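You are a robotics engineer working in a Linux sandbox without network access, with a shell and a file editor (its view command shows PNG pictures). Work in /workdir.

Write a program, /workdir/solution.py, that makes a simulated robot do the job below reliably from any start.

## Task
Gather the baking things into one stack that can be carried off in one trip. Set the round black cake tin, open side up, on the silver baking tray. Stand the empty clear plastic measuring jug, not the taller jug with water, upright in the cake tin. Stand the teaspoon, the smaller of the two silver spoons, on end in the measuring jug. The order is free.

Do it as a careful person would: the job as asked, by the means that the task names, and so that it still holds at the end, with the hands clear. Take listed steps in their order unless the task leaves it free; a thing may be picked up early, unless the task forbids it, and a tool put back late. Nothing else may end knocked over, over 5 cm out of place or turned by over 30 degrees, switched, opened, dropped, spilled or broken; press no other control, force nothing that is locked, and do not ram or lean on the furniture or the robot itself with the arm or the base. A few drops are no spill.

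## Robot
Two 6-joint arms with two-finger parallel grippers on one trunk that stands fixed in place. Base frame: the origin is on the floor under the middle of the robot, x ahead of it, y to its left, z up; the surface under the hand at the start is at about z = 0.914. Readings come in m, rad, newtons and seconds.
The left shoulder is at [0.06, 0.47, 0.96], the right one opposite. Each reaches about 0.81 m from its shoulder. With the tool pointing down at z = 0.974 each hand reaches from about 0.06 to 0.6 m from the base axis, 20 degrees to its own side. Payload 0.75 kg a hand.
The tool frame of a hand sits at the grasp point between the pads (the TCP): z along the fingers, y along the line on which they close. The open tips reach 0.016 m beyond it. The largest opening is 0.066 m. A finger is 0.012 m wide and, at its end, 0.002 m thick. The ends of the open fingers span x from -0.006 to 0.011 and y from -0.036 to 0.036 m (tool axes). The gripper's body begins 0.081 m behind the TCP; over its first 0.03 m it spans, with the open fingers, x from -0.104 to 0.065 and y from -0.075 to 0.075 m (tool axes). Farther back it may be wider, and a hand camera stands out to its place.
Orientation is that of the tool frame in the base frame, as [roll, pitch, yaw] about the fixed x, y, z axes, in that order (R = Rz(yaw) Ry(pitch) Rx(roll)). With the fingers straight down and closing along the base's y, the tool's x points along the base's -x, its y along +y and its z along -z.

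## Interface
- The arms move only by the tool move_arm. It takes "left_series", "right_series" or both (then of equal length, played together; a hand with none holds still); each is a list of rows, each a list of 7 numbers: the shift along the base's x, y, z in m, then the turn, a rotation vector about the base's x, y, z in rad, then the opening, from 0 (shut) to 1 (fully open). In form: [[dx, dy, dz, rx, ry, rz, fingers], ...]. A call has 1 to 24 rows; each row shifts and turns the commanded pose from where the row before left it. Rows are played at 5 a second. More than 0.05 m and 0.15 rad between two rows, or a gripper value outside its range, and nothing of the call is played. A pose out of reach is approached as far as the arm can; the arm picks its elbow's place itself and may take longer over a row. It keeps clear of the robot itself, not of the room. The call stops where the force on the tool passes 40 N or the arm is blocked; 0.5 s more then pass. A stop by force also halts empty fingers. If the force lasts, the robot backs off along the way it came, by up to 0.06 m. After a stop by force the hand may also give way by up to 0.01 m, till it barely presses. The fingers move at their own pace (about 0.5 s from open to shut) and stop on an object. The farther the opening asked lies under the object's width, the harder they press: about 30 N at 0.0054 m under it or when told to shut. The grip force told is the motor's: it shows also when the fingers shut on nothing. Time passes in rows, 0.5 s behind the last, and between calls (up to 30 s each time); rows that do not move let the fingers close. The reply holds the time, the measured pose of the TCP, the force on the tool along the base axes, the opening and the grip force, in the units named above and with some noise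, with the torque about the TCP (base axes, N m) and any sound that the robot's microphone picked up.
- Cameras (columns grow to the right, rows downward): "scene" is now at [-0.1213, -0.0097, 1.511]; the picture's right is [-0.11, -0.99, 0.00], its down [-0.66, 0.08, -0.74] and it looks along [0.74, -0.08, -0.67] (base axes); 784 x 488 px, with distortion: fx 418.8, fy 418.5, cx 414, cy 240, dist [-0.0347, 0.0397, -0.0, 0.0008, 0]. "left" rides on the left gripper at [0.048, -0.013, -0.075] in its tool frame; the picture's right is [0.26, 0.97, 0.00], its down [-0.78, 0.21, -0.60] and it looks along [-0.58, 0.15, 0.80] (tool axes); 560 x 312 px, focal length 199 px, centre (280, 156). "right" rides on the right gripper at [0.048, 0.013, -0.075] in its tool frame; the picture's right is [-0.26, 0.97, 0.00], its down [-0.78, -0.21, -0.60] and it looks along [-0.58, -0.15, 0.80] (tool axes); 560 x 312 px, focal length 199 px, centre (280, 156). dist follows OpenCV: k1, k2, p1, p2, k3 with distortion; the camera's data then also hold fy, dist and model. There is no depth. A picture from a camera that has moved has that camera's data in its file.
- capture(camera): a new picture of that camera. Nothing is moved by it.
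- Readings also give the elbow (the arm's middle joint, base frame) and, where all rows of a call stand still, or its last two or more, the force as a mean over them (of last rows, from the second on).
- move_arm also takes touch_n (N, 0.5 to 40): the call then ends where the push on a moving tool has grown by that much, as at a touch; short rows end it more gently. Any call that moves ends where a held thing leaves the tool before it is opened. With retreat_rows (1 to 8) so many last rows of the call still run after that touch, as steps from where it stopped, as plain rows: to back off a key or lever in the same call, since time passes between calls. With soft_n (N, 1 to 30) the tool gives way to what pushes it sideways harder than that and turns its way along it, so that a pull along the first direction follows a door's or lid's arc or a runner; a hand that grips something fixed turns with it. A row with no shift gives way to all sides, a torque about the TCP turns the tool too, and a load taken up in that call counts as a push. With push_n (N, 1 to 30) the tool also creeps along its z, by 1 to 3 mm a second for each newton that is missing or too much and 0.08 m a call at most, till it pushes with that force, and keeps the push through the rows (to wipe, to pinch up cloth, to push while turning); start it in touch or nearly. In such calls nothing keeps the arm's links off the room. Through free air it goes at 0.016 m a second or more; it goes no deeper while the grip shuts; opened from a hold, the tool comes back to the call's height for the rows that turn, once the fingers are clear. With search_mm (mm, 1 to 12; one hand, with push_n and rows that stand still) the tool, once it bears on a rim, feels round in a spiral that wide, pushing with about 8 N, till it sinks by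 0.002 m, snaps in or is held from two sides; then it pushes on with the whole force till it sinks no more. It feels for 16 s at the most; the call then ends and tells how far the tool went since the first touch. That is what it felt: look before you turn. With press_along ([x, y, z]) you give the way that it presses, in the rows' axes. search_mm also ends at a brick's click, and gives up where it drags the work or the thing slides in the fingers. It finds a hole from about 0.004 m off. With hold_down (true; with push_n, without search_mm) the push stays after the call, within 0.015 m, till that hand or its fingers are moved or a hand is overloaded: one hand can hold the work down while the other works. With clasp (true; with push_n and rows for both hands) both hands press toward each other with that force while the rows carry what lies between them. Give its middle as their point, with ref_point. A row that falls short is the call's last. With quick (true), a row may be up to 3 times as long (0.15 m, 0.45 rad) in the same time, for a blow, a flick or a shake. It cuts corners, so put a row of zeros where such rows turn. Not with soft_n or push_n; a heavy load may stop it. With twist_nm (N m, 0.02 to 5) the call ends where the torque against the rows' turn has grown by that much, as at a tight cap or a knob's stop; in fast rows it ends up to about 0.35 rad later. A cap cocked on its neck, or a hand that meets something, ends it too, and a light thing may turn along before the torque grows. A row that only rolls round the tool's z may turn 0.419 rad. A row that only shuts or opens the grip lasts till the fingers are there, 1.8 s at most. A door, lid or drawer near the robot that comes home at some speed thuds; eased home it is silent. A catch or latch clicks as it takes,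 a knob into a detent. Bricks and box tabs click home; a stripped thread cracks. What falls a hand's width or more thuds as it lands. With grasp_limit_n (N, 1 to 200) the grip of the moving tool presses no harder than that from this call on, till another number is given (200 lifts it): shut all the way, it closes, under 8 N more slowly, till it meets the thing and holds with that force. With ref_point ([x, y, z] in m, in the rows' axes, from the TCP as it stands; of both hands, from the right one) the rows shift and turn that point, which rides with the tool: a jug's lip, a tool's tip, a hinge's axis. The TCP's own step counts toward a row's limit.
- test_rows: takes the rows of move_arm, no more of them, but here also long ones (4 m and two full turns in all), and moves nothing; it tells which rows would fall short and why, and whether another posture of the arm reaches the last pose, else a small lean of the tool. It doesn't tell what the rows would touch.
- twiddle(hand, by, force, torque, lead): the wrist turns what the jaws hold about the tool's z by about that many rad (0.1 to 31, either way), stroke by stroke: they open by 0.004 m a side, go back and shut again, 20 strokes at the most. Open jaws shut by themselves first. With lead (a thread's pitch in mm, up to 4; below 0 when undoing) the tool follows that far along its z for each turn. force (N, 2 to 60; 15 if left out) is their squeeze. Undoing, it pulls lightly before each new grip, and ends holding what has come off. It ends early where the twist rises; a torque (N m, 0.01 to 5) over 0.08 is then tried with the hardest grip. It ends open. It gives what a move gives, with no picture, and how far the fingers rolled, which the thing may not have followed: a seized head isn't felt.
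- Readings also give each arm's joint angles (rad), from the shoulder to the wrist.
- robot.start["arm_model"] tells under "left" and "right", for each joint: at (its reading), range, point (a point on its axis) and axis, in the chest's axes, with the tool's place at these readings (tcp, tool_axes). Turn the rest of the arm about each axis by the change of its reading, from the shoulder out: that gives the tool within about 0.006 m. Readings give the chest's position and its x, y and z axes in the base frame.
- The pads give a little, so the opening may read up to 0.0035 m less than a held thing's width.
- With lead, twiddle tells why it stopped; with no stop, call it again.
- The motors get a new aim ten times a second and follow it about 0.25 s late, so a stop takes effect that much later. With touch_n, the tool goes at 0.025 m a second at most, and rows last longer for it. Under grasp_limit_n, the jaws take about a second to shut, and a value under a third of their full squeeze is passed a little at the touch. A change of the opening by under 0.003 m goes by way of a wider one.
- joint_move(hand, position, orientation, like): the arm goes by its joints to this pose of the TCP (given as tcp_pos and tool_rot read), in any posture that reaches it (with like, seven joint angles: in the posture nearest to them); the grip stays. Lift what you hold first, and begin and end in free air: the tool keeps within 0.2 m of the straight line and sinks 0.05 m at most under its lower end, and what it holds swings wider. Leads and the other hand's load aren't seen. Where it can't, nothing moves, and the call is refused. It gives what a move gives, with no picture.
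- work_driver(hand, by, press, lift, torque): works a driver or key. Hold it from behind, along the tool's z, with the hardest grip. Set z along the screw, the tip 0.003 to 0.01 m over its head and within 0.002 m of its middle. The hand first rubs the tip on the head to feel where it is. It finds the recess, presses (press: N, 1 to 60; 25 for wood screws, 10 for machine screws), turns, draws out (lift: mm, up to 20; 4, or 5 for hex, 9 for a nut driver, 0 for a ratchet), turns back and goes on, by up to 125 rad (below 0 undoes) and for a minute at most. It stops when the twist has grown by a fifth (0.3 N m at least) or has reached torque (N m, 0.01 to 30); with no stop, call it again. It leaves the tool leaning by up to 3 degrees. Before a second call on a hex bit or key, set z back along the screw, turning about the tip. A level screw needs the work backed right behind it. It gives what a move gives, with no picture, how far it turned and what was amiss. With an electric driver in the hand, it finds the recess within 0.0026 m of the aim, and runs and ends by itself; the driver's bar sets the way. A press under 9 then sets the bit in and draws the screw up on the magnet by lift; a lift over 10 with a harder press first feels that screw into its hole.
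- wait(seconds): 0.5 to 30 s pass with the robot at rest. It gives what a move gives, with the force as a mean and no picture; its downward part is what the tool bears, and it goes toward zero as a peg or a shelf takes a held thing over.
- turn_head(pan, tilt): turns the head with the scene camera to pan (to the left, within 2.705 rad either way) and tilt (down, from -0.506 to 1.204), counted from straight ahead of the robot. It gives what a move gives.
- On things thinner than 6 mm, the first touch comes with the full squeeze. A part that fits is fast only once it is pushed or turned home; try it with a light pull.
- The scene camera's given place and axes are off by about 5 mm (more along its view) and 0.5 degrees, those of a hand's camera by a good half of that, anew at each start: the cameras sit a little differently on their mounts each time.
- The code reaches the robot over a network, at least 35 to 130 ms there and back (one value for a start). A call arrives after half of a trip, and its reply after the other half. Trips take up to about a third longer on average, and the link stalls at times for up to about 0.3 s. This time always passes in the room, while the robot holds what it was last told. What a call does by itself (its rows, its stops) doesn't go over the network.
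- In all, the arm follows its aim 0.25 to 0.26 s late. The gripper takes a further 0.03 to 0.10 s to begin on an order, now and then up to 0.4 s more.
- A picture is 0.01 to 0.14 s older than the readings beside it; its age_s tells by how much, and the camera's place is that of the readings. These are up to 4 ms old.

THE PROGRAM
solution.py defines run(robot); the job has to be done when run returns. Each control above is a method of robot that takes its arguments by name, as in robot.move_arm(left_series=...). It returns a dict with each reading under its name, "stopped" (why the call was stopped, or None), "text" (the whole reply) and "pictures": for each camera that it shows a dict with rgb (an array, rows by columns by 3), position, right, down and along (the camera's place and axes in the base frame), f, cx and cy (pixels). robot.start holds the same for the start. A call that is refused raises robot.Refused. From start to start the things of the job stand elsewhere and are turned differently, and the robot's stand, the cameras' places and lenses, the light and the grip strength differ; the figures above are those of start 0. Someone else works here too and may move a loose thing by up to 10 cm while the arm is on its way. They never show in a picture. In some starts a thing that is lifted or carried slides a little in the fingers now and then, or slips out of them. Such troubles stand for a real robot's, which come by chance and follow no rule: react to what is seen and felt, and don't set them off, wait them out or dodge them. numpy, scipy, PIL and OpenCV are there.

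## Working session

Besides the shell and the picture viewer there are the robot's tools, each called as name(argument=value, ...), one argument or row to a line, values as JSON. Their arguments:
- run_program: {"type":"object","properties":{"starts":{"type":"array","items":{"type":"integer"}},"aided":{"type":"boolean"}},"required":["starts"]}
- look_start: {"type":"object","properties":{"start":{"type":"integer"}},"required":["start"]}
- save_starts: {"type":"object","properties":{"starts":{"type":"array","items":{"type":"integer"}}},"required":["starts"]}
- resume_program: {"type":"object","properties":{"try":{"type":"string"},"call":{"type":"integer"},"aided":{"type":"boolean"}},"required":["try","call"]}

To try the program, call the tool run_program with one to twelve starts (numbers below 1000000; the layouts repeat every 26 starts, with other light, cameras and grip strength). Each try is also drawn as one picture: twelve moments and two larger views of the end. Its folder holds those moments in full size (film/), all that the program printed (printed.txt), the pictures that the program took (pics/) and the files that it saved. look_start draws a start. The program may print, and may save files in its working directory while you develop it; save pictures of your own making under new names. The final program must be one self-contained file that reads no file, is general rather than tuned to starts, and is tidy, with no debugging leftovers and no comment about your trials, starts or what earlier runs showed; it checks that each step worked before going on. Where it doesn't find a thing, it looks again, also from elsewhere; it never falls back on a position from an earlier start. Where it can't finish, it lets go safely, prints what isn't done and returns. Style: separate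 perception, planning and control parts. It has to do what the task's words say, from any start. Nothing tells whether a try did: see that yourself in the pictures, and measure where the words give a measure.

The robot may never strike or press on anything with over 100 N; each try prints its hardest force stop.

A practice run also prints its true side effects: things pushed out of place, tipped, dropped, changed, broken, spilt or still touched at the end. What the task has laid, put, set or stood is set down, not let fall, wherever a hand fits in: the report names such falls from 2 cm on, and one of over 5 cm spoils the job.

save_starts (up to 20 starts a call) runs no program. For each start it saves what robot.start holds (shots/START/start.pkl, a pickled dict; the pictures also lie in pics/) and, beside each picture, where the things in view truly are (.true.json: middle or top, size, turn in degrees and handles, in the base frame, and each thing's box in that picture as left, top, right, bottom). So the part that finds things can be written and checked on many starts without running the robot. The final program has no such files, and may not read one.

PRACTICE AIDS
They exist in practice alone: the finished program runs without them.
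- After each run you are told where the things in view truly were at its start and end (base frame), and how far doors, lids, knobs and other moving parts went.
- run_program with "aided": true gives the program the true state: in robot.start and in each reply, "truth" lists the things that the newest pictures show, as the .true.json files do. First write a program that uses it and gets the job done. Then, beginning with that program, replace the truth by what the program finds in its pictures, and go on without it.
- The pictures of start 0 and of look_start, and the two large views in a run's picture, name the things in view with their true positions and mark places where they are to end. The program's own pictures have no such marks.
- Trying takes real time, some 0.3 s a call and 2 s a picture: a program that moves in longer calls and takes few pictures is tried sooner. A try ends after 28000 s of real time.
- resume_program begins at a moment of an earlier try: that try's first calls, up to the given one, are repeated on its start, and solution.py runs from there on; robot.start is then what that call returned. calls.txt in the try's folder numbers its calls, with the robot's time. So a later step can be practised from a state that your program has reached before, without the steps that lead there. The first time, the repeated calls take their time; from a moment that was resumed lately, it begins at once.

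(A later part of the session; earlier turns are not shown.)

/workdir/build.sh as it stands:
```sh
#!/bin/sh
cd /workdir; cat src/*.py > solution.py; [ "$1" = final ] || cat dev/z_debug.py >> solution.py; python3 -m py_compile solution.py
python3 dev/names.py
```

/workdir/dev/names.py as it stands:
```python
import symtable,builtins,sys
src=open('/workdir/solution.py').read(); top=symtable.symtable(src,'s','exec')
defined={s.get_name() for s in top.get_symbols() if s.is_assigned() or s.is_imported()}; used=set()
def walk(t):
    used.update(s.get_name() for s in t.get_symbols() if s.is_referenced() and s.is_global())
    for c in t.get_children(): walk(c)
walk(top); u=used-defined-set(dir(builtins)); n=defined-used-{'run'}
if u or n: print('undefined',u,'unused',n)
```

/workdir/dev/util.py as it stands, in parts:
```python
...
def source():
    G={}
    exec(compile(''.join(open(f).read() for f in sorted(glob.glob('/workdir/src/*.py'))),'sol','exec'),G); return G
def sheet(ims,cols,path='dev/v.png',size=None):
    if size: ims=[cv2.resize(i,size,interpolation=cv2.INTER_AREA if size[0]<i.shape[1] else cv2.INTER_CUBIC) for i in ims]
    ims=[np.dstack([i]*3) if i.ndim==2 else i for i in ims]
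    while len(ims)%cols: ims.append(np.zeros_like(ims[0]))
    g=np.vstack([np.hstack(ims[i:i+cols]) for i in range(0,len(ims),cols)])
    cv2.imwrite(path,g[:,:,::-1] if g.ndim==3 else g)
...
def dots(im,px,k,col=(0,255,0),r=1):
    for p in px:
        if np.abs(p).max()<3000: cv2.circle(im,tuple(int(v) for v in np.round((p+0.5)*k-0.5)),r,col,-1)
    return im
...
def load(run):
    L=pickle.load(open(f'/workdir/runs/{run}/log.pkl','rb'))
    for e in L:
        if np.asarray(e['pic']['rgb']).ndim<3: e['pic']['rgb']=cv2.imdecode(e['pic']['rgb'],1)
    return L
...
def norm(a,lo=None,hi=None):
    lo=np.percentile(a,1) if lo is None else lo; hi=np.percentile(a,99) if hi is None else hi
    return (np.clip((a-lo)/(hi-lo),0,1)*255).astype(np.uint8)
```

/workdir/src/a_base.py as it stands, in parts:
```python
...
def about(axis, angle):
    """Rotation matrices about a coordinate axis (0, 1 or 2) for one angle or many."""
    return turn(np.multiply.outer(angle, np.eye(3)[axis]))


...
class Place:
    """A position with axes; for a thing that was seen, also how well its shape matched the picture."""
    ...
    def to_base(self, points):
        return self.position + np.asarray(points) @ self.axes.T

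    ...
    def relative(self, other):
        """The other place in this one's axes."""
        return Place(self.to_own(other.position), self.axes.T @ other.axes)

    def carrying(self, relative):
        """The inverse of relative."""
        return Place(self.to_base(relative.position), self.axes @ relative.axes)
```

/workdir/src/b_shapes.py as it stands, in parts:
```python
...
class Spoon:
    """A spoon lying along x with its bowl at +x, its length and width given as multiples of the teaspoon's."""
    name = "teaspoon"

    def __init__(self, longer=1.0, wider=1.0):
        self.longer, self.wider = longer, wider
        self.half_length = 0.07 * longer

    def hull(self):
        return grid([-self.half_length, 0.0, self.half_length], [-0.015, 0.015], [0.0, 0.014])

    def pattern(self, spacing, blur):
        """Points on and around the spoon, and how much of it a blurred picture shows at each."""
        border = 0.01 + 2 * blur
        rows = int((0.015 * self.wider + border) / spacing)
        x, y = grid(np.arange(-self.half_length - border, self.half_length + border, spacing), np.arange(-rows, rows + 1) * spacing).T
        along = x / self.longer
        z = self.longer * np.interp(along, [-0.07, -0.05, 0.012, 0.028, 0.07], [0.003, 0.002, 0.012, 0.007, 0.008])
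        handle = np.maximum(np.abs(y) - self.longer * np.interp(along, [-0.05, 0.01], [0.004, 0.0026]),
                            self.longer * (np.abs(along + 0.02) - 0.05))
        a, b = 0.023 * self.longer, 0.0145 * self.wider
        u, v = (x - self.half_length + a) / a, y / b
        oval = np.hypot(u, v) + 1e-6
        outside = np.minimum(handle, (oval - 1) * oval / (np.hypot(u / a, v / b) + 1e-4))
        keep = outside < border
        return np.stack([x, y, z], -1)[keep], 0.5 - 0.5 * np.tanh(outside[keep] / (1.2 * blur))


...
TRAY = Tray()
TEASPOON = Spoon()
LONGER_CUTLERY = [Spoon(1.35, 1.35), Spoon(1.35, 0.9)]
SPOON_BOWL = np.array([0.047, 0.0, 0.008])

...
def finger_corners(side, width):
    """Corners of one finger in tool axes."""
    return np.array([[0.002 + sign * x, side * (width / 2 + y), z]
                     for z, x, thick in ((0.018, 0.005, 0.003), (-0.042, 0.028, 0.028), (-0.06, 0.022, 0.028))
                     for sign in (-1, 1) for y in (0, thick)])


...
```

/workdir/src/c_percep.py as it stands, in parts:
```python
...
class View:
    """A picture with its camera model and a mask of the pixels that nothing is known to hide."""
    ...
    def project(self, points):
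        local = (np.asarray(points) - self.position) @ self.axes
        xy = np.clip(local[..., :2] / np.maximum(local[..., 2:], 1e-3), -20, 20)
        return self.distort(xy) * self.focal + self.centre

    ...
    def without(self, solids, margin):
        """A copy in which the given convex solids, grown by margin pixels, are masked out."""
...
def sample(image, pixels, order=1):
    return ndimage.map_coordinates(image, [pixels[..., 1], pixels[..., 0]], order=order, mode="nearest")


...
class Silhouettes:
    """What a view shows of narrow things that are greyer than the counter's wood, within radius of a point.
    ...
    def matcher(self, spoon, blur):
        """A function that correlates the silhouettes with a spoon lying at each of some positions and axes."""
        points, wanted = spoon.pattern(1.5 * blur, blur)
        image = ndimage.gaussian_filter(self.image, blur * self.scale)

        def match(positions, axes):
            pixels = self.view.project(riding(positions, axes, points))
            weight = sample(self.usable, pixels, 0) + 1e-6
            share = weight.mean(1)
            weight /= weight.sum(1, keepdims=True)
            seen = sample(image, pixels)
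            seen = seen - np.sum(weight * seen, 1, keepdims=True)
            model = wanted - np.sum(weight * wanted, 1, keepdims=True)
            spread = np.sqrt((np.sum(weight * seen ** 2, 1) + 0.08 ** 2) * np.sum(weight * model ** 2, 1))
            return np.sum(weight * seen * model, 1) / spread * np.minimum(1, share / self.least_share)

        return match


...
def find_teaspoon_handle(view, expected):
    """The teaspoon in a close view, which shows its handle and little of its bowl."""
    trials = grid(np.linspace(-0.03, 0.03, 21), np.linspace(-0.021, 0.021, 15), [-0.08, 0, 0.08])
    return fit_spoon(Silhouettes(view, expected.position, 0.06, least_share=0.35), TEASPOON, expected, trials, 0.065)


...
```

run_program(
  starts=[47,48,30,50,38,31],
  aided=true,
)

```text
start 47: the program ran to its end; ended at 145 s after 76 calls; force stops 0; side effects: none; picture: runs/019_start47/film.png
truly, at the start (base frame, m): cake tin middle [0.505, -0.39, 0.951], turned 176.0 degrees; baking tray middle [0.5, -0.05, 0.923], turned 0.0 degrees; measuring jug middle [0.644, 0.255, 0.986], turned 167.0 degrees; teaspoon middle [0.436, 0.178, 0.921], turned 49.0 degrees; measuring jug top [0.658, 0.252, 0.918], turned 167.0 degrees
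truly, at the end (base frame, m): cake tin middle [0.436, -0.039, 0.955], turned 166.0 degrees; baking tray middle [0.5, -0.05, 0.923], turned 0.0 degrees; measuring jug middle [0.449, -0.042, 0.994], turned 179.0 degrees; teaspoon middle [0.475, -0.067, 0.992], turned 143.0 degrees; measuring jug top [0.464, -0.042, 0.926], turned 179.0 degrees; dinner plate middle [0.48, 0.595, 0.933], turned -73.0 degrees; dinner plate middle [0.48, 0.595, 0.926], turned -90.0 degrees
The stack is complete.

start 48: the program ran to its end; ended at 226 s after 128 calls; force stops 1, the hardest at 40 N; side effects: baking sheet was pushed out of place; picture: runs/019_start48/film.png
truly, at the start (base frame, m): cake tin middle [0.586, -0.373, 0.951], turned -12.0 degrees; baking tray middle [0.534, -0.072, 0.923], turned 176.0 degrees; measuring jug middle [0.698, 0.314, 0.986], turned -136.0 degrees; teaspoon middle [0.422, 0.361, 0.921], turned -168.0 degrees; measuring jug top [0.709, 0.324, 0.918], turned -136.0 degrees
truly, at the end (base frame, m): cake tin middle [0.477, 0.162, 0.955], turned -20.0 degrees; baking tray middle [0.491, 0.163, 0.923], turned 178.0 degrees; measuring jug middle [0.497, 0.175, 0.994], turned -117.0 degrees; teaspoon middle [0.525, 0.165, 0.993], turned 129.0 degrees; measuring jug top [0.503, 0.188, 0.926], turned -117.0 degrees; dinner plate middle [0.53, 0.645, 0.933], turned -73.0 degrees; dinner plate middle [0.53, 0.645, 0.926], turned -90.0 degrees
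Looking again: the teaspoon is not in the fingers.
Looking again: the teaspoon is not in the fingers.
The stack is complete.

start 30: the program ran to its end; ended at 169 s after 92 calls; force stops 0; side effects: none; picture: runs/019_start30/film.png
truly, at the start (base frame, m): cake tin middle [0.437, -0.299, 0.951], turned -148.0 degrees; baking tray middle [0.479, 0.065, 0.923], turned 177.0 degrees; measuring jug middle [0.652, 0.338, 0.986], turned 18.0 degrees; teaspoon middle [0.366, 0.328, 0.921], turned -44.0 degrees; measuring jug top [0.638, 0.333, 0.918], turned 18.0 degrees
truly, at the end (base frame, m): cake tin middle [0.435, 0.07, 0.955], turned -161.0 degrees; baking tray middle [0.479, 0.065, 0.923], turned 177.0 degrees; measuring jug middle [0.433, 0.069, 0.994], turned 21.0 degrees; teaspoon middle [0.436, 0.049, 0.989], turned 126.0 degrees; dinner plate middle [0.43, 0.695, 0.933], turned -73.0 degrees; dinner plate middle [0.43, 0.695, 0.926], turned -90.0 degrees
Looking again: the teaspoon is not in the fingers.
The stack is complete.

start 50: the program ran to its end; ended at 141 s after 79 calls; force stops 0; side effects: none; picture: runs/019_start50/film.png
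truly, at the start (base frame, m): cake tin middle [0.427, -0.395, 0.951], turned 144.0 degrees; baking tray middle [0.5, -0.05, 0.923], turned 0.0 degrees; measuring jug middle [0.624, 0.283, 0.986], turned 102.0 degrees; teaspoon middle [0.32, 0.3, 0.921], turned 72.0 degrees; measuring jug top [0.627, 0.269, 0.918], turned 102.0 degrees; dinner plate middle [0.48, 0.595, 0.933], turned -73.0 degrees; dinner plate middle [0.48, 0.595, 0.926], turned -90.0 degrees
truly, at the end (base frame, m): cake tin middle [0.433, -0.042, 0.955], turned 145.0 degrees; baking tray middle [0.5, -0.05, 0.923], turned 0.0 degrees; measuring jug middle [0.416, -0.035, 0.994], turned 41.0 degrees; teaspoon middle [0.429, -0.063, 0.993], turned 143.0 degrees; measuring jug top [0.405, -0.045, 0.926], turned 41.0 degrees; dinner plate middle [0.48, 0.595, 0.933], turned -73.0 degrees; dinner plate middle [0.48, 0.595, 0.926], turned -90.0 degrees
Looking again: the cake tin has been moved.
The stack is complete.

start 38: the program ran to its end; ended at 654 s after 288 calls; force stops 0; side effects: none; picture: runs/019_start38/film.png
truly, at the start (base frame, m): cake tin middle [0.511, -0.199, 0.951], turned 167.0 degrees; baking tray middle [0.485, 0.089, 0.923], turned 0.0 degrees; measuring jug middle [0.493, 0.441, 0.986], turned -174.0 degrees; teaspoon middle [0.332, 0.351, 0.921], turned 105.0 degrees; measuring jug top [0.508, 0.443, 0.918], turned -174.0 degrees
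truly, at the end (base frame, m): cake tin middle [0.442, 0.085, 0.955], turned 152.0 degrees; baking tray middle [0.485, 0.089, 0.923], turned 0.0 degrees; measuring jug middle [0.451, 0.088, 0.994], turned -162.0 degrees; teaspoon middle [0.332, 0.351, 0.921], turned 105.0 degrees; measuring jug top [0.465, 0.092, 0.926], turned -162.0 degrees; dinner plate middle [0.43, 0.745, 0.933], turned -73.0 degrees; dinner plate middle [0.43, 0.745, 0.926], turned -90.0 degrees
Looking again: the teaspoon was not gripped.
Looking again: the teaspoon was not gripped.
Looking again: the teaspoon was not gripped.
Looking again: the teaspoon was not gripped.
Looking again: the teaspoon was not gripped.
Looking again: the teaspoon was not gripped.
Looking again: the teaspoon was not gripped.
Looking again: the teaspoon was not gripped.
Looking again: the teaspoon was not gripped.
Looking again: the teaspoon was not gripped.
Looking again: the teaspoon was not gripped.
Looking again: the teaspoon was not gripped.
Looking again: the teaspoon was not gripped.
Looking again: the teaspoon was not gripped.
Not done: the teaspoon in the measuring jug.

start 31: the program ran to its end; ended at 149 s after 85 calls; force stops 0; side effects: none; picture: runs/019_start31/film.png
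truly, at the start (base frame, m): cake tin middle [0.548, -0.268, 0.951], turned 118.0 degrees; baking tray middle [0.515, 0.06, 0.923], turned -176.0 degrees; measuring jug middle [0.593, 0.427, 0.986], turned -12.0 degrees; teaspoon middle [0.33, 0.366, 0.921], turned 108.0 degrees; measuring jug top [0.579, 0.43, 0.918], turned -12.0 degrees
truly, at the end (base frame, m): cake tin middle [0.457, 0.058, 0.955], turned 106.0 degrees; baking tray middle [0.515, 0.06, 0.923], turned -175.0 degrees; measuring jug middle [0.452, 0.06, 0.994], turned -10.0 degrees; teaspoon middle [0.449, 0.041, 0.99], turned 132.0 degrees; measuring jug top [0.437, 0.063, 0.926], turned -10.0 degrees; dinner plate middle [0.48, 0.695, 0.933], turned -73.0 degrees; dinner plate middle [0.48, 0.695, 0.926], turned -90.0 degrees
Looking again: the measuring jug has been moved.
The stack is complete.
```

```bash
cd /workdir && grep -n 'tray\[\|SETBACK\|force' runs/019_start48/out.txt | cut -c1-260; echo; grep -n -A26 'plan_spoon_grip' runs/019_start38/out.txt | head -52 | grep -v 'find_vessel\|find_tray' | cut -c1-170
```

```text
24:15 24.9 r transfer/move 447,-160,1025 off 0,-5,-5 Fz -8.5 w 4.9  tin[487,-70,963 y-21 t7 f909] tray[491,161,923 y179 t0 f914]
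28:17 29.0 r set_down/move 389,-193,1005 off 2,2,-1 Fz 9.1 w 4.7  tin[425,-94,952 y-18 t0 f914] tray[491,164,923 y178 t0 f914]
54:33 54.5 l transfer/move 325,-76,968 off 0,0,0 Fz -7.2 w 2.7 row 3 (left hand): the force on the tool passed its limit at 40 N (the readings are from after the stop) tin[420,-91,952 y-22 t1 f914]
80:50 84.2 l pinch/set_opening 704,388,1041 off -1,-5,-17 Fz 2.5 w 8.0  tray[491,163,923 y178 t0 f914] jug[691,320,988 y-143 t2 f912] jb[705,328,920]
132:SETBACK the teaspoon is not in the fingers
159:SETBACK the teaspoon is not in the fingers

95:  = plan_spoon_grip  <-52,1,18 y174 t151 m0.00>
96-55 94.3 l travel/move 331,318,1018 off -2,0,-2 Fz 6.1 w 37.9  
97-56 PIC 19 left take_spoon/hand_view/look 
98-  = find_teaspoon  <332,341,914 y102 t0 m0.84>
99-57 102.7 l travel/move 342,294,974 off -3,4,-5 Fz -2.5 w 37.9  
100-58 103.9 l settle/move 344,289,966 off -2,2,-2 Fz 6.6 w 37.9  
101-59 PIC 20 left close_look/hand_view/look 
102-  = find_teaspoon_handle  <333,320,914 y104 t0 m0.64>
103-60 106.0 l settle/move 342,273,943 off -5,5,-4 Fz -1.2 w 37.9  
104-61 107.0 l settle/move 346,268,945 off -4,4,-5 Fz -2.1 w 37.9  
105-62 109.6 l sink/press_down 349,265,932 off -1,2,-18 Fz 5.7 w 37.9  tin[439,92,955 y152 t0 f918] jb[461,99,926]
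106-63 110.9 l sink/press_down 348,265,926 off -2,1,-24 Fz 9.7 w 37.9  
107-64 112.3 l sink/press_down 348,265,926 off -2,2,-24 Fz 9.5 w 37.9  
108-65 PIC 21 left close_look/hand_view/look 
109-  = find_teaspoon_handle  <334,317,914 y104 t0 m0.70>
110-66 115.0 l shut_on_surface/press_down 349,265,926 off -1,1,-24 Fz 8.9 w 17.2  
111-67 116.6 l shut_on_surface/press_down 349,266,926 off -1,2,-24 Fz 13.8 w 0.2  
112-SETBACK the teaspoon was not gripped
113-68 117.6 l let_go/set_opening 340,264,926 off -10,0,-24 Fz 21.3 w 35.7  
114-69 119.5 l rise/move 349,248,985 off -3,3,-38 Fz -6.6 w 37.6  tin[442,86,955 y152 t0 f918] jug[450,89,994 y-162 t0 f922] jb[464,94,926]
115-70 122.5 l travel/move 250,595,1214 off 5,3,-34 Fz -7.2 w 65.9  
116-71 PIC 22 scene next_step/survey/scene 
120-  = find_jug  <469,92,922 y-162 t0 m0.75>
121-  = spoon_evidence  1.000
--
124:  = plan_spoon_grip  <-52,1,18 y174 t151 m0.00>
125-72 137.5 l travel/move 331,323,1020 off -3,2,-28 Fz 5.9 w 37.7  
126-73 PIC 23 left take_spoon/hand_view/look 
127-  = find_teaspoon  <333,341,914 y102 t0 m0.85>
128-74 145.9 l travel/move 342,292,974 off -4,3,-31 Fz -2.7 w 37.7  
129-75 147.1 l settle/move 345,288,966 off -2,1,-28 Fz 5.4 w 37.7  
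130-76 PIC 24 left close_look/hand_view/look 
131-  = find_teaspoon_handle  <333,320,914 y104 t0 m0.63>
132-77 149.2 l settle/move 344,273,944 off -4,5,-29 Fz -0.5 w 37.7  
133-78 150.2 l settle/move 344,269,944 off -5,5,-31 Fz -0.3 w 37.7  
134-79 152.8 l sink/press_down 348,266,930 off -1,1,-45 Fz 5.2 w 37.7  
135-80 154.1 l sink/press_down 347,266,926 off -1,1,-49 Fz 12.5 w 37.7  
136-81 155.5 l sink/press_down 347,266,926 off -1,1,-49 Fz 7.3 w 37.7  
137-82 PIC 25 left close_look/hand_view/look 
138-  = find_teaspoon_handle  <333,318,914 y104 t0 m0.72>
139-83 158.3 l shut_on_surface/press_down 347,266,926 off -2,1,-49 Fz 9.0 w 15.8  
140-84 159.9 l shut_on_surface/press_down 347,266,926 off -2,1,-49 Fz 10.0 w 0.1  
141-SETBACK the teaspoon was not gripped
142-85 160.9 l let_go/set_opening 347,266,926 off -2,2,-49 Fz 7.8 w 37.5  
143-86 162.8 l rise/move 349,250,986 off -2,4,-63 Fz -6.5 w 38.0  
144-87 166.0 l travel/move 248,596,1216 off 5,6,-57 Fz -2.4 w 65.9  
145-88 PIC 26 scene next_step/survey/scene 
```

View /workdir/runs/019_start48/film.png

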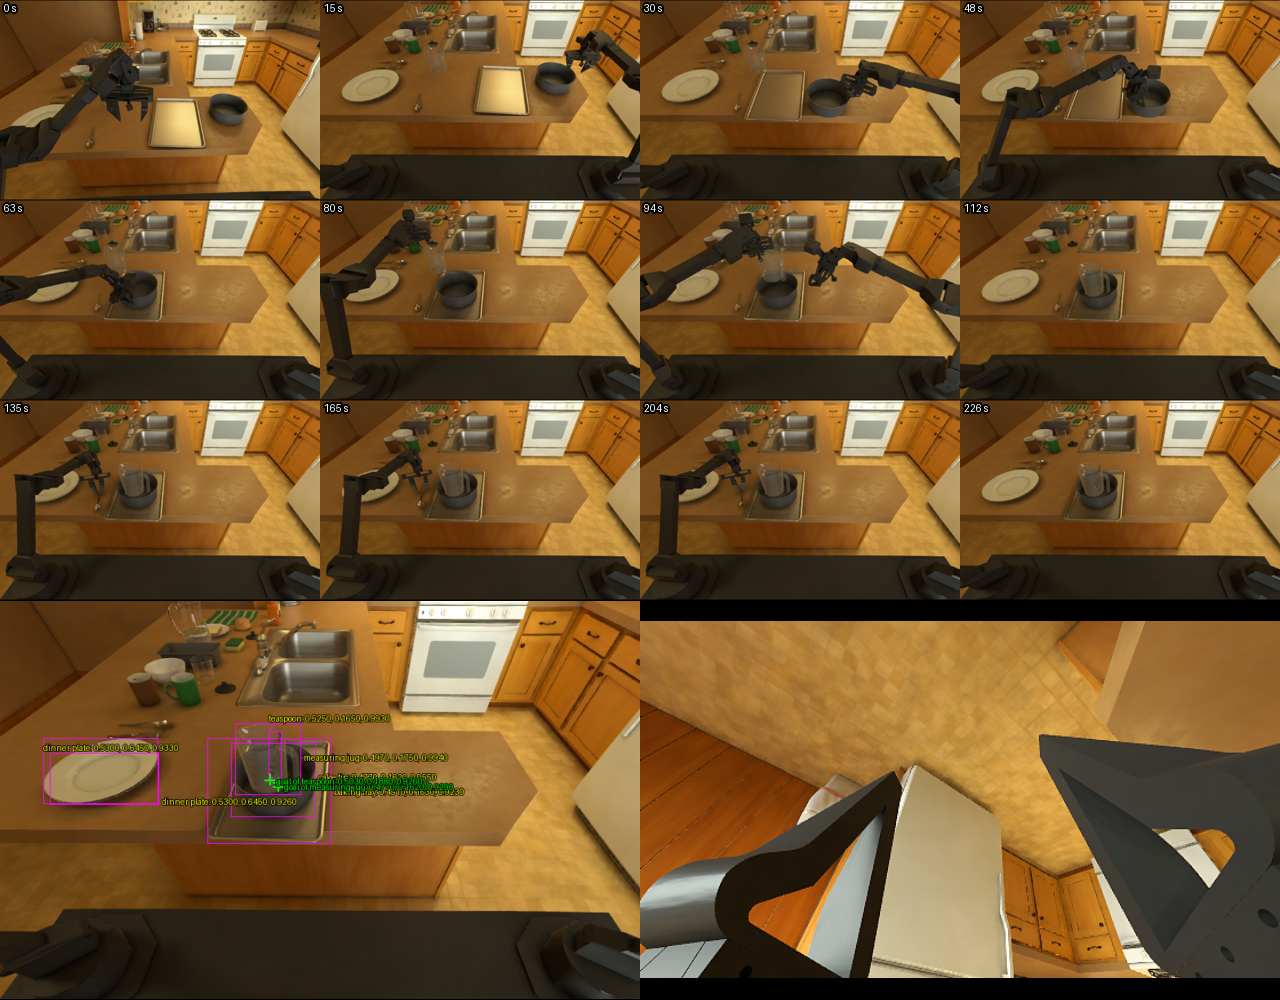

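```bash
cd /workdir && sed -n 5,66p runs/019_start48/out.txt | cut -c1-200; sed -n 122,133p runs/019_start48/out.txt | cut -c1-160;  sed -n 152,160p runs/019_start48/out.txt | cut -c1-160; OMP_NUM_THREADS=1 python3 -m dev.pv 019_start38:19 019_start38:20 019_start38:21
```

```text
  = find_vessel cake tin <578,-367,914 y0 t0 m0.97>
  = find_tray  <537,-71,908 y-4 t0 m0.99>
  = find_vessel cake tin <586,-371,914 y0 t0 m0.97>
  = find_jug  <721,327,914 y-134 t0 m0.80>
  = plan_transfer cake tin <-15,-99,46 y170 t168 m0.00> 477,-59,918 -0.175
5 13.4 r travel/move 492,-353,1110 off -2,0,-1 Fz -7.6 w 65.9  
6 PIC 1 right sight/hand_view/look 
  = find_from_hand cake tin <586,-345,905 y0 t4 m0.90>
7 15.2 r travel/move 559,-458,1033 off -3,2,3 Fz 7.0 w 65.9  
8 PIC 2 scene pinch/check_unmoved/scene 
  = find_again cake tin <586,-371,914 y0 t0 m0.97>
9 17.4 r settle/move 572,-460,948 off -1,2,2 Fz 6.8 w 65.9  
10 18.6 r pinch/set_opening 573,-460,948 off 0,2,2 Fz 8.1 w 2.7  tin[585,-360,952 y-10 t0 f914]
11 PIC 3 scene transfer/pinch/scene 
  = find_pinched cake tin <586,-361,913 y1 t1 m0.97>
12 20.2 r settle/move 568,-462,972 off -4,0,-20 Fz -10.7 w 3.3  tin[577,-362,964 y-8 t7 f911]
13 21.4 r settle/move 574,-460,985 off -3,-1,-29 Fz -12.9 w 3.3  tin[585,-360,978 y-9 t6 f929]
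14 PIC 4 scene transfer/lift/scene 
  = find_held cake tin <590,-364,936 y-1 t4 m0.96>
15 24.9 r transfer/move 447,-160,1025 off 0,-5,-5 Fz -8.5 w 4.9  tin[487,-70,963 y-21 t7 f909] tray[491,161,923 y179 t0 f914]
16 PIC 5 scene transfer/set_down/scene 
  = find_again baking tray <483,-111,914 y-1 t0 m0.56>
  = find_held cake tin <481,-72,934 y-11 t7 m0.91>
17 29.0 r set_down/move 389,-193,1005 off 2,2,-1 Fz 9.1 w 4.7  tin[425,-94,952 y-18 t0 f914] tray[491,164,923 y178 t0 f914]
18 30.4 r sink/press_down 388,-193,1005 off 1,2,-1 Fz 9.1 w 4.7  tin[425,-95,952 y-18 t0 f914]
19 31.7 r sink/press_down 388,-193,1005 off 1,2,-1 Fz 11.2 w 4.7  
20 32.7 r let_go/set_opening 385,-195,1002 off -2,1,-4 Fz 2.0 w 50.5  tin[425,-95,951 y-18 t0 f914]
21 34.7 r rise/move 376,-201,1074 off 1,0,-16 Fz -8.6 w 50.5  
22 37.9 r travel/move 244,-597,1221 off 4,-2,-4 Fz -3.9 w 66.1  
23 PIC 6 scene next_step/survey/scene 
  = find_vessel cake tin <429,-94,914 y0 t0 m0.97>
  = find_tray  <489,165,910 y-1 t0 m0.84>
  = find_vessel cake tin <432,-94,914 y0 t0 m0.97>
  = find_jug  <729,330,914 y-134 t0 m0.73>
  = plan_transfer cake tin None
  = plan_transfer cake tin <-100,11,46 y79 t151 m0.00> 489,165,918 0.000
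24 46.1 l travel/move 405,38,1072 off -2,6,0 Fz -5.5 w 65.8  
25 PIC 7 left sight/hand_view/look 
  = find_from_hand cake tin <424,-103,927 y-0 t3 m0.94>
26 47.9 l travel/move 332,-66,1045 off 0,5,0 Fz -7.9 w 65.8  
27 PIC 8 scene pinch/check_unmoved/scene 
  = find_again cake tin <432,-94,914 y0 t0 m0.97>
28 50.1 l settle/move 326,-86,970 off -1,5,3 Fz 5.8 w 65.8  
29 51.3 l pinch/set_opening 325,-85,967 off -2,5,0 Fz -0.4 w 2.9  tin[421,-100,952 y-22 t0 f914]
30 PIC 9 scene transfer/pinch/scene 
  = find_pinched cake tin <428,-99,915 y-2 t1 m0.82>
31 53.0 l settle/move 325,-84,1003 off -2,6,-9 Fz -10.4 w 2.9  tin[422,-99,986 y-21 t1 f947]
32 PIC 10 scene transfer/lift/scene 
  = find_held cake tin <428,-98,950 y-3 t1 m0.78>
33 54.5 l transfer/move 325,-76,968 off 0,0,0 Fz -7.2 w 2.7 row 3 (left hand): the force on the tool passed its limit at 40 N (the readings are from after the stop) tin[420,-91,952 y-22 t1 f914]
34 57.4 l transfer/move 390,169,1006 off 3,-6,-8 Fz -4.1 w 2.8  tin[485,160,986 y-19 t4 f939]
35 PIC 11 scene transfer/set_down/scene 
  = find_again baking tray <489,165,914 y-1 t0 m0.84>
  = find_held cake tin <494,163,949 y0 t2 m0.80>
36 59.8 l set_down/move 382,173,979 off 0,-4,-7 Fz -1.6 w 2.7  tin[477,163,961 y-20 t3 f915]
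37 61.2 l sink/press_down 382,174,973 off 0,-4,-12 Fz 0.5 w 2.9  tin[477,163,958 y-20 t2 f917]
38 62.6 l sink/press_down 382,173,969 off 1,-4,-16 Fz 4.1 w 3.0  tin[477,162,956 y-20 t0 f918]
39 63.9 l sink/press_down 382,173,969 off 1,-5,-16 Fz 5.3 w 2.5  tin[477,162,956 y-20 t1 f917]
40 65.0 l let_go/set_opening 381,173,967 off -1,-4,-18 Fz 1.3 w 50.1  tin[477,162,955 y-20 t0 f918]
41 67.0 l rise/move 385,194,1041 off 2,-7,-28 Fz -7.8 w 50.1  
42 71.2 l travel/move 247,599,1222 off 7,-2,-16 Fz -6.9 w 66.0  
43 PIC 12 scene next_step/survey/scene 
  = find_teaspoon_handle  <424,360,914 y-167 t0 m0.90>
74 127.8 l settle/move 477,374,942 off 1,-7,-21 Fz 5.1 w 38.2  
75 130.4 l sink/press_down 478,374,931 off 1,-6,-31 Fz 10.6 w 38.2  
76 131.8 l sink/press_down 478,374,931 off 1,-6,-31 Fz 8.1 w 37.9  
77 PIC 24 left close_look/hand_view/look 
  = find_teaspoon_handle  <425,361,914 y-166 t0 m0.94>
78 134.8 l shut_on_surface/press_down 478,373,931 off 1,-7,-32 Fz 9.6 w 16.2  
79 136.3 l shut_on_surface/press_down 478,373,931 off 1,-8,-32 Fz 5.5 w 8.1  spoon[422,360,921 y-167 t1 f914]
80 137.9 l rise/move 477,375,961 off 0,-5,-46 Fz -6.7 w 8.1  spoon[422,361,953 y-166 t1 f944]
81 140.5 l travel/move 442,316,1112 off 0,0,0 Fz -10.7 w 0.0 row 9 (left hand): the held thing left the tool spoon[445,352,921 y-168 t5 f913]
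SETBACK the teaspoon is not in the fingers
82 141.5 l let_go/set_opening 442,316,1112 off 0,0,0 Fz -7.7 w 38.0  
92 165.1 l sink/press_down 499,368,931 off 0,1,-10 Fz 9.4 w 37.8  
93 166.5 l sink/press_down 499,368,931 off -1,1,-10 Fz 9.0 w 37.9  
94 PIC 28 left close_look/hand_view/look 
  = find_teaspoon_handle  <447,353,914 y-167 t0 m0.92>
95 169.5 l shut_on_surface/press_down 500,366,931 off 0,-1,-11 Fz 5.2 w 16.6  
96 171.6 l shut_on_surface/press_down 499,367,931 off -1,1,-11 Fz 3.9 w 8.1  spoon[444,351,921 y-164 t0 f914]
97 173.2 l rise/move 499,368,967 off -1,1,-20 Fz -5.4 w 0.0  spoon[449,352,921 y-163 t2 f914]
SETBACK the teaspoon is not in the fingers
98 174.2 l let_go/set_opening 499,368,968 off -1,1,-19 Fz 1.2 w 37.9  spoon[449,352,921 y-163 t0 f914]
```

View /workdir/dev/v.png

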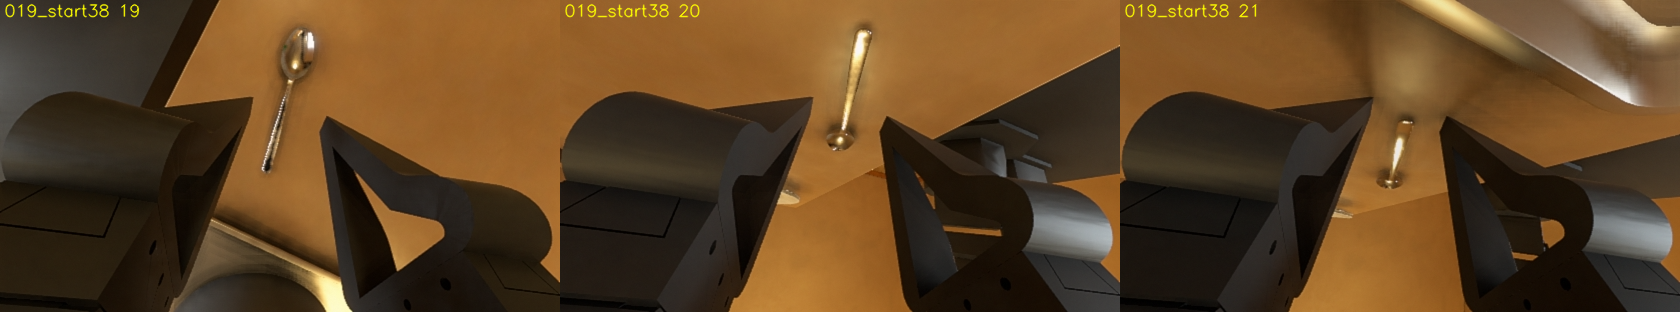

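```bash
cd /workdir && cat dev/t12.py; cat > dev/t18.py <<'E'
from dev.util import *
G=source(); globals().update(G)
import re
def hv(e):
    pos,ax,se,te,w=e['arms'][e['cam']]; rd=Place(pos,ax); tool=Place(pos-se,ax@te.T)
    v=View(e['pic']); c=tool.carrying(rd.relative(Place(v.position,v.axes))); v.position,v.axes=c.position,c.axes
    return v.without([tool.to_base(finger_corners(s,w)) for s in(-1,1)],8),tool
if __name__=='__main__':
    L=load(sys.argv[1]); ims=[]; x,y,yaw=eval(sys.argv[3]); exp=Place([x,y,.914],about(2,np.radians(yaw))); B=[]
    for i in eval(sys.argv[2]):
        v,tool=hv(L[i]); S=Silhouettes(v,exp.position,0.06,least_share=.35); f=find_teaspoon_handle(v,exp); print(S.scale,f.position,f.match,v.position)
        p,w=TEASPOON.pattern(.002,.0005); p=p[np.abs(w-.5)<.45]
        im=up(v.rgb,2); dots(im,v.project(exp.to_base(p)),2,(0,0,255)); dots(im,v.project(f.to_base(p)),2,(0,255,0))
        ims.append(im[:400,300:860]); B.append(up(norm(S.image*(.4+.6*S.usable),0,1),2)[:400,300:860])
    sheet(ims+B,len(ims))
E
OMP_NUM_THREADS=1 python3 -m dev.t18 019_start38 19,20,21 .332,.341,102
```

```text
"""re-runs the close looks and first looks at the spoon; error along/across against truth less the first look's"""
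from dev.t10 import *
import re
def one(d):
    txt=open(d+'/out.txt').read(); L=load(d[5:]); prev=None; o=[]
    for m in re.finditer(r'PIC (\d+) left \S+ .*\n  = (find_teaspoon\w*) +<(-?\d+),(-?\d+),\d+ y(-?\d+) t0 m(\S+)>',txt):
        e=L[int(m[1])]; v,tool=masked(e); T=e['truth']['spoon']; true=Place(flat(T[0])+COUNTER_Z*UP,about(2,np.radians(T[1])))
        if m[2]=='find_teaspoon': f=find_teaspoon(v,true.to_base(SPOON_BOWL),0.05); o.append('|')
        else: f=find_teaspoon_handle(v,prev)
        prev=f; x=true.to_own(f.position)*1e3; o.append(f"{m[1]}:{x[0]:.0f},{x[1]:.0f} {m[6][1:]}>{f.match*100:.0f}")
        if len(o)>8: break
    return d[5:]+' '+' '.join(o)
if __name__=='__main__': print('\n'.join(Pool(2).map(one,sorted(sum((glob.glob(f'runs/{p}*') for p in sys.argv[1:]),[])))))
1056.9104561429488 [0.33248907 0.34110396 0.914     ] 0.84005420548722 [0.3158 0.3264 1.107 ]
1230.8070564287787 [0.33294263 0.31973121 0.914     ] 0.6416395936729109 [0.3648 0.212  1.0105]
1181.6691695056925 [0.33301588 0.32179146 0.914     ] 0.562652672740217 [0.3714     0.1893     0.97735739]
```

View /workdir/dev/v.png

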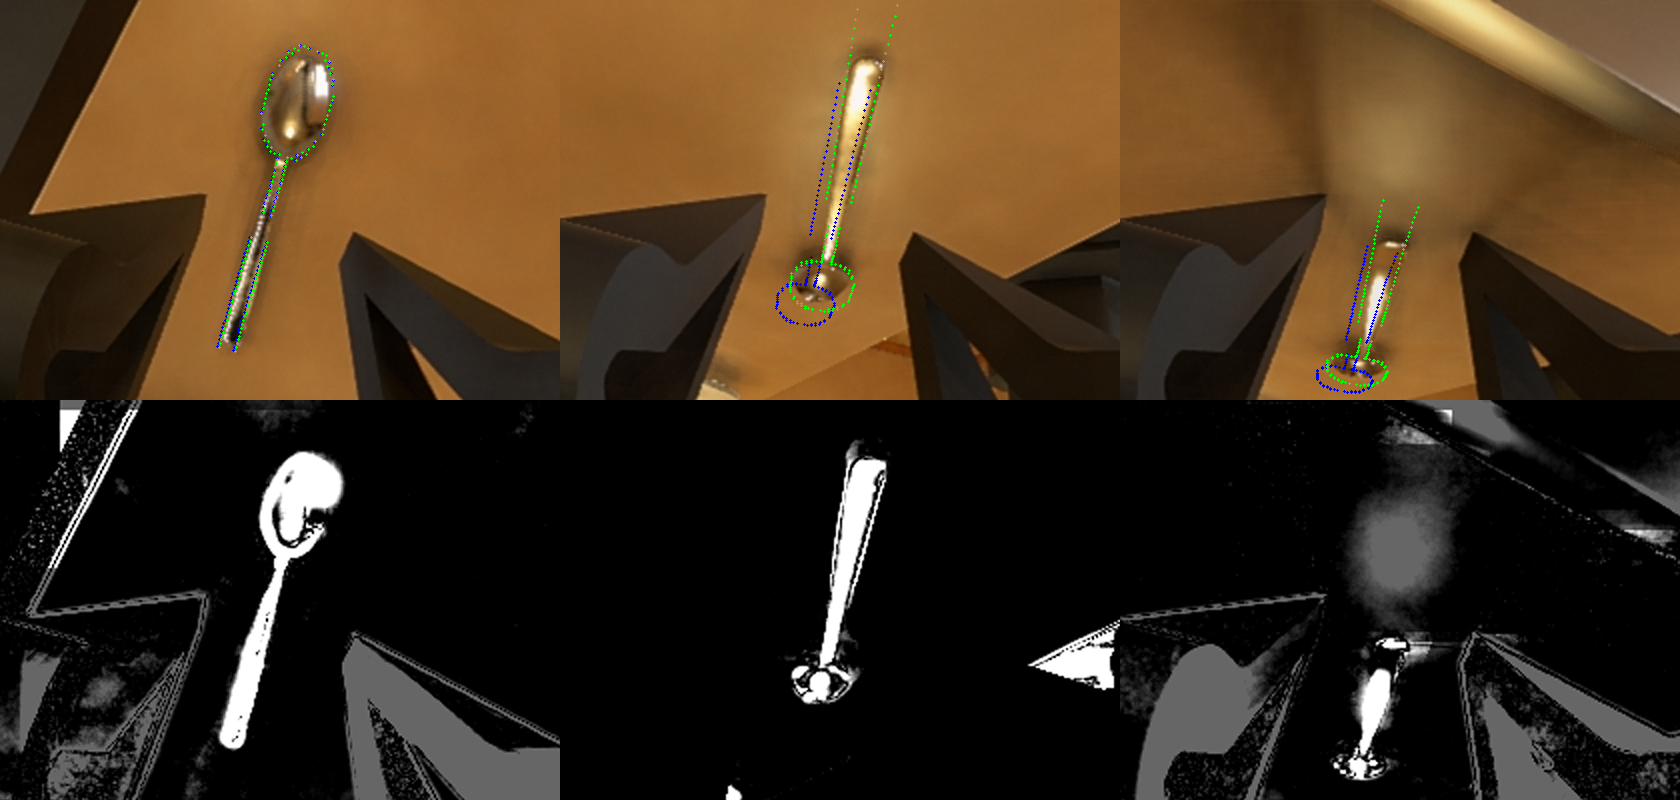

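```bash
cd /workdir && OMP_NUM_THREADS=1 python3 -m dev.t12 017 018 019 014_start12 > dev/before.txt; python3 - <<'E'
from dev.ed import *
sub('b_shapes.py','''    """A spoon lying along x with its bowl at +x, its length and width given as multiples of the teaspoon's."""
    name = "teaspoon"

    def __init__(self, longer=1.0, wider=1.0):
        self.longer, self.wider = longer, wider
''','''    """A spoon lying along x with its bowl at +x, its length and width given as multiples of the teaspoon's.
    In pictures it counts up to about extent from the handle's end."""
    name = "teaspoon"

    def __init__(self, longer=1.0, wider=1.0, extent=np.inf):
        self.longer, self.wider, self.extent = longer, wider, extent
''')
sub('b_shapes.py','''"""Points on and around the spoon, and how much of it a blurred picture shows at each."""''','''"""Points on and around the spoon, how much of it a blurred picture shows at each, and their weights."""''')
sub('b_shapes.py','''        return np.stack([x, y, z], -1)[keep], 0.5 - 0.5 * np.tanh(outside[keep] / (1.2 * blur))
''','''        weights = 1 / (1 + ((x + self.half_length) / self.extent) ** 6)
        return np.stack([x, y, z], -1)[keep], 0.5 - 0.5 * np.tanh(outside[keep] / (1.2 * blur)), weights[keep]
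''')
sub('b_shapes.py','TEASPOON = Spoon()\n','TEASPOON = Spoon()\nTEASPOON_HANDLE = Spoon(extent=0.07)\n')
sub('c_percep.py','points, wanted = spoon.pattern','points, wanted, weights = spoon.pattern')
sub('c_percep.py','''            weight = sample(self.usable, pixels, 0) + 1e-6
            share = weight.mean(1)
''','''            weight = (sample(self.usable, pixels, 0) + 1e-6) * weights
            share = weight.sum(1) / weights.sum()
''')
sub('c_percep.py','least_share=0.35), TEASPOON, expected','least_share=0.35), TEASPOON_HANDLE, expected')
sub('c_percep.py','"""The teaspoon in a close view, which shows its handle and little of its bowl."""','"""The teaspoon in a close view, placed by its handle: away from the fingers, the camera\'s error of aim tells more."""')
E
sed -i 's/p,w=TEASPOON.pattern/p,w,_=TEASPOON.pattern/' dev/t18.py
./build.sh; OMP_NUM_THREADS=1 python3 -m dev.t12 017 018 019 014_start12 > dev/after.txt; paste -d'\n' dev/before.txt dev/after.txt | sed 's/ \.[0-9]*>/ /g; s/ [0-9]*:/  /g'
```

```text
undefined set() unused {'sys'}
014_start12 |  -11,0 79  -23,5 73  -14,5 70  -11,5 74
014_start12 |  -11,0 79  -16,4 89  -12,4 72  -8,5 76
017_start15 |  6,4 85  -83,3 48  -72,-7 3 |  5,5 90  5,-0 87  4,-2 95 |  3,-0 78
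017_start15 |  6,4 85  -79,2 26  -68,7 5 |  5,5 90  4,-0 93  4,-2 95 |  3,-0 78
017_start17 |  -3,2 84  -3,1 74  -3,1 80
017_start17 |  -3,2 84  -2,2 85  -3,1 82
018_start20 |  -10,-2 91  -11,10 91  -3,15 94
018_start20 |  -10,-2 91  -7,11 94  -3,15 95
018_start23 |  -2,1 85  -2,3 93  1,3 95
018_start23 |  -2,1 85  1,3 92  1,3 95
018_start25 |  -7,-4 72  -0,-2 89  5,-1 94
018_start25 |  -7,-4 72  3,-2 90  5,-2 94
018_start26 |  2,3 76  74,-64 0 |  1,4 79  0,3 90  -1,2 95
018_start26 |  2,3 76  74,-64 0 |  1,4 79  0,3 94  -1,3 95
018_start27 |  2,-0 73  4,1 85  12,1 81
018_start27 |  2,-0 73  5,1 82  14,0 80
018_start29 |  -7,8 90  -3,6 87  -1,4 90
018_start29 |  -7,8 90  -2,6 90  0,4 91
018_start30 |  7,-2 84  4,4 85  -4,4 90
018_start30 |  7,-2 84  -1,3 86  -4,4 90
018_start47 |  -3,3 88  -2,-0 95  -3,-0 93
018_start47 |  -3,3 88  -2,-0 94  -2,-0 92
018_start48 |  -2,4 88  -1,2 93  -3,1 92
018_start48 |  -2,4 88  -1,2 91  -3,1 91
018_start50 |  -4,-18 86  -6,-18 87  -5,-18 95
018_start50 |  -4,-18 86  -5,-18 91  -5,-18 94
019_start30 |  8,-2 83  4,3 85  -4,4 90 |  4,4 85  -2,4 82  -7,3 88
019_start30 |  8,-2 83  -1,3 86  -5,4 91 |  4,4 85  -5,3 86  -8,3 89
019_start31 |  5,9 85  7,4 92  8,1 92
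019_start31 |  5,9 85  8,4 92  8,1 92
019_start38 |  -10,2 84  -31,7 65  -34,7 70 |  -10,2 84  -30,7 63  -31,7 72 |  -10,2 84
019_start38 |  -10,2 84  -16,7 88  -15,6 76 |  -10,2 84  -15,7 88  -15,7 77 |  -10,2 84
019_start47 |  -3,3 88  -0,2 95  1,2 96
019_start47 |  -3,3 88  1,2 95  1,2 96
019_start48 |  -2,4 90  -2,1 90  -3,1 94 |  -1,3 92  -0,-0 90  -2,-1 92 |  -1,3 90
019_start48 |  -2,4 90  -2,1 91  -3,1 94 |  -1,3 92  -0,-0 91  -2,-1 92 |  -1,3 90
019_start50 |  -3,-18 86  -5,-18 87  -4,-18 93
019_start50 |  -3,-18 86  -4,-18 91  -4,-18 93
```

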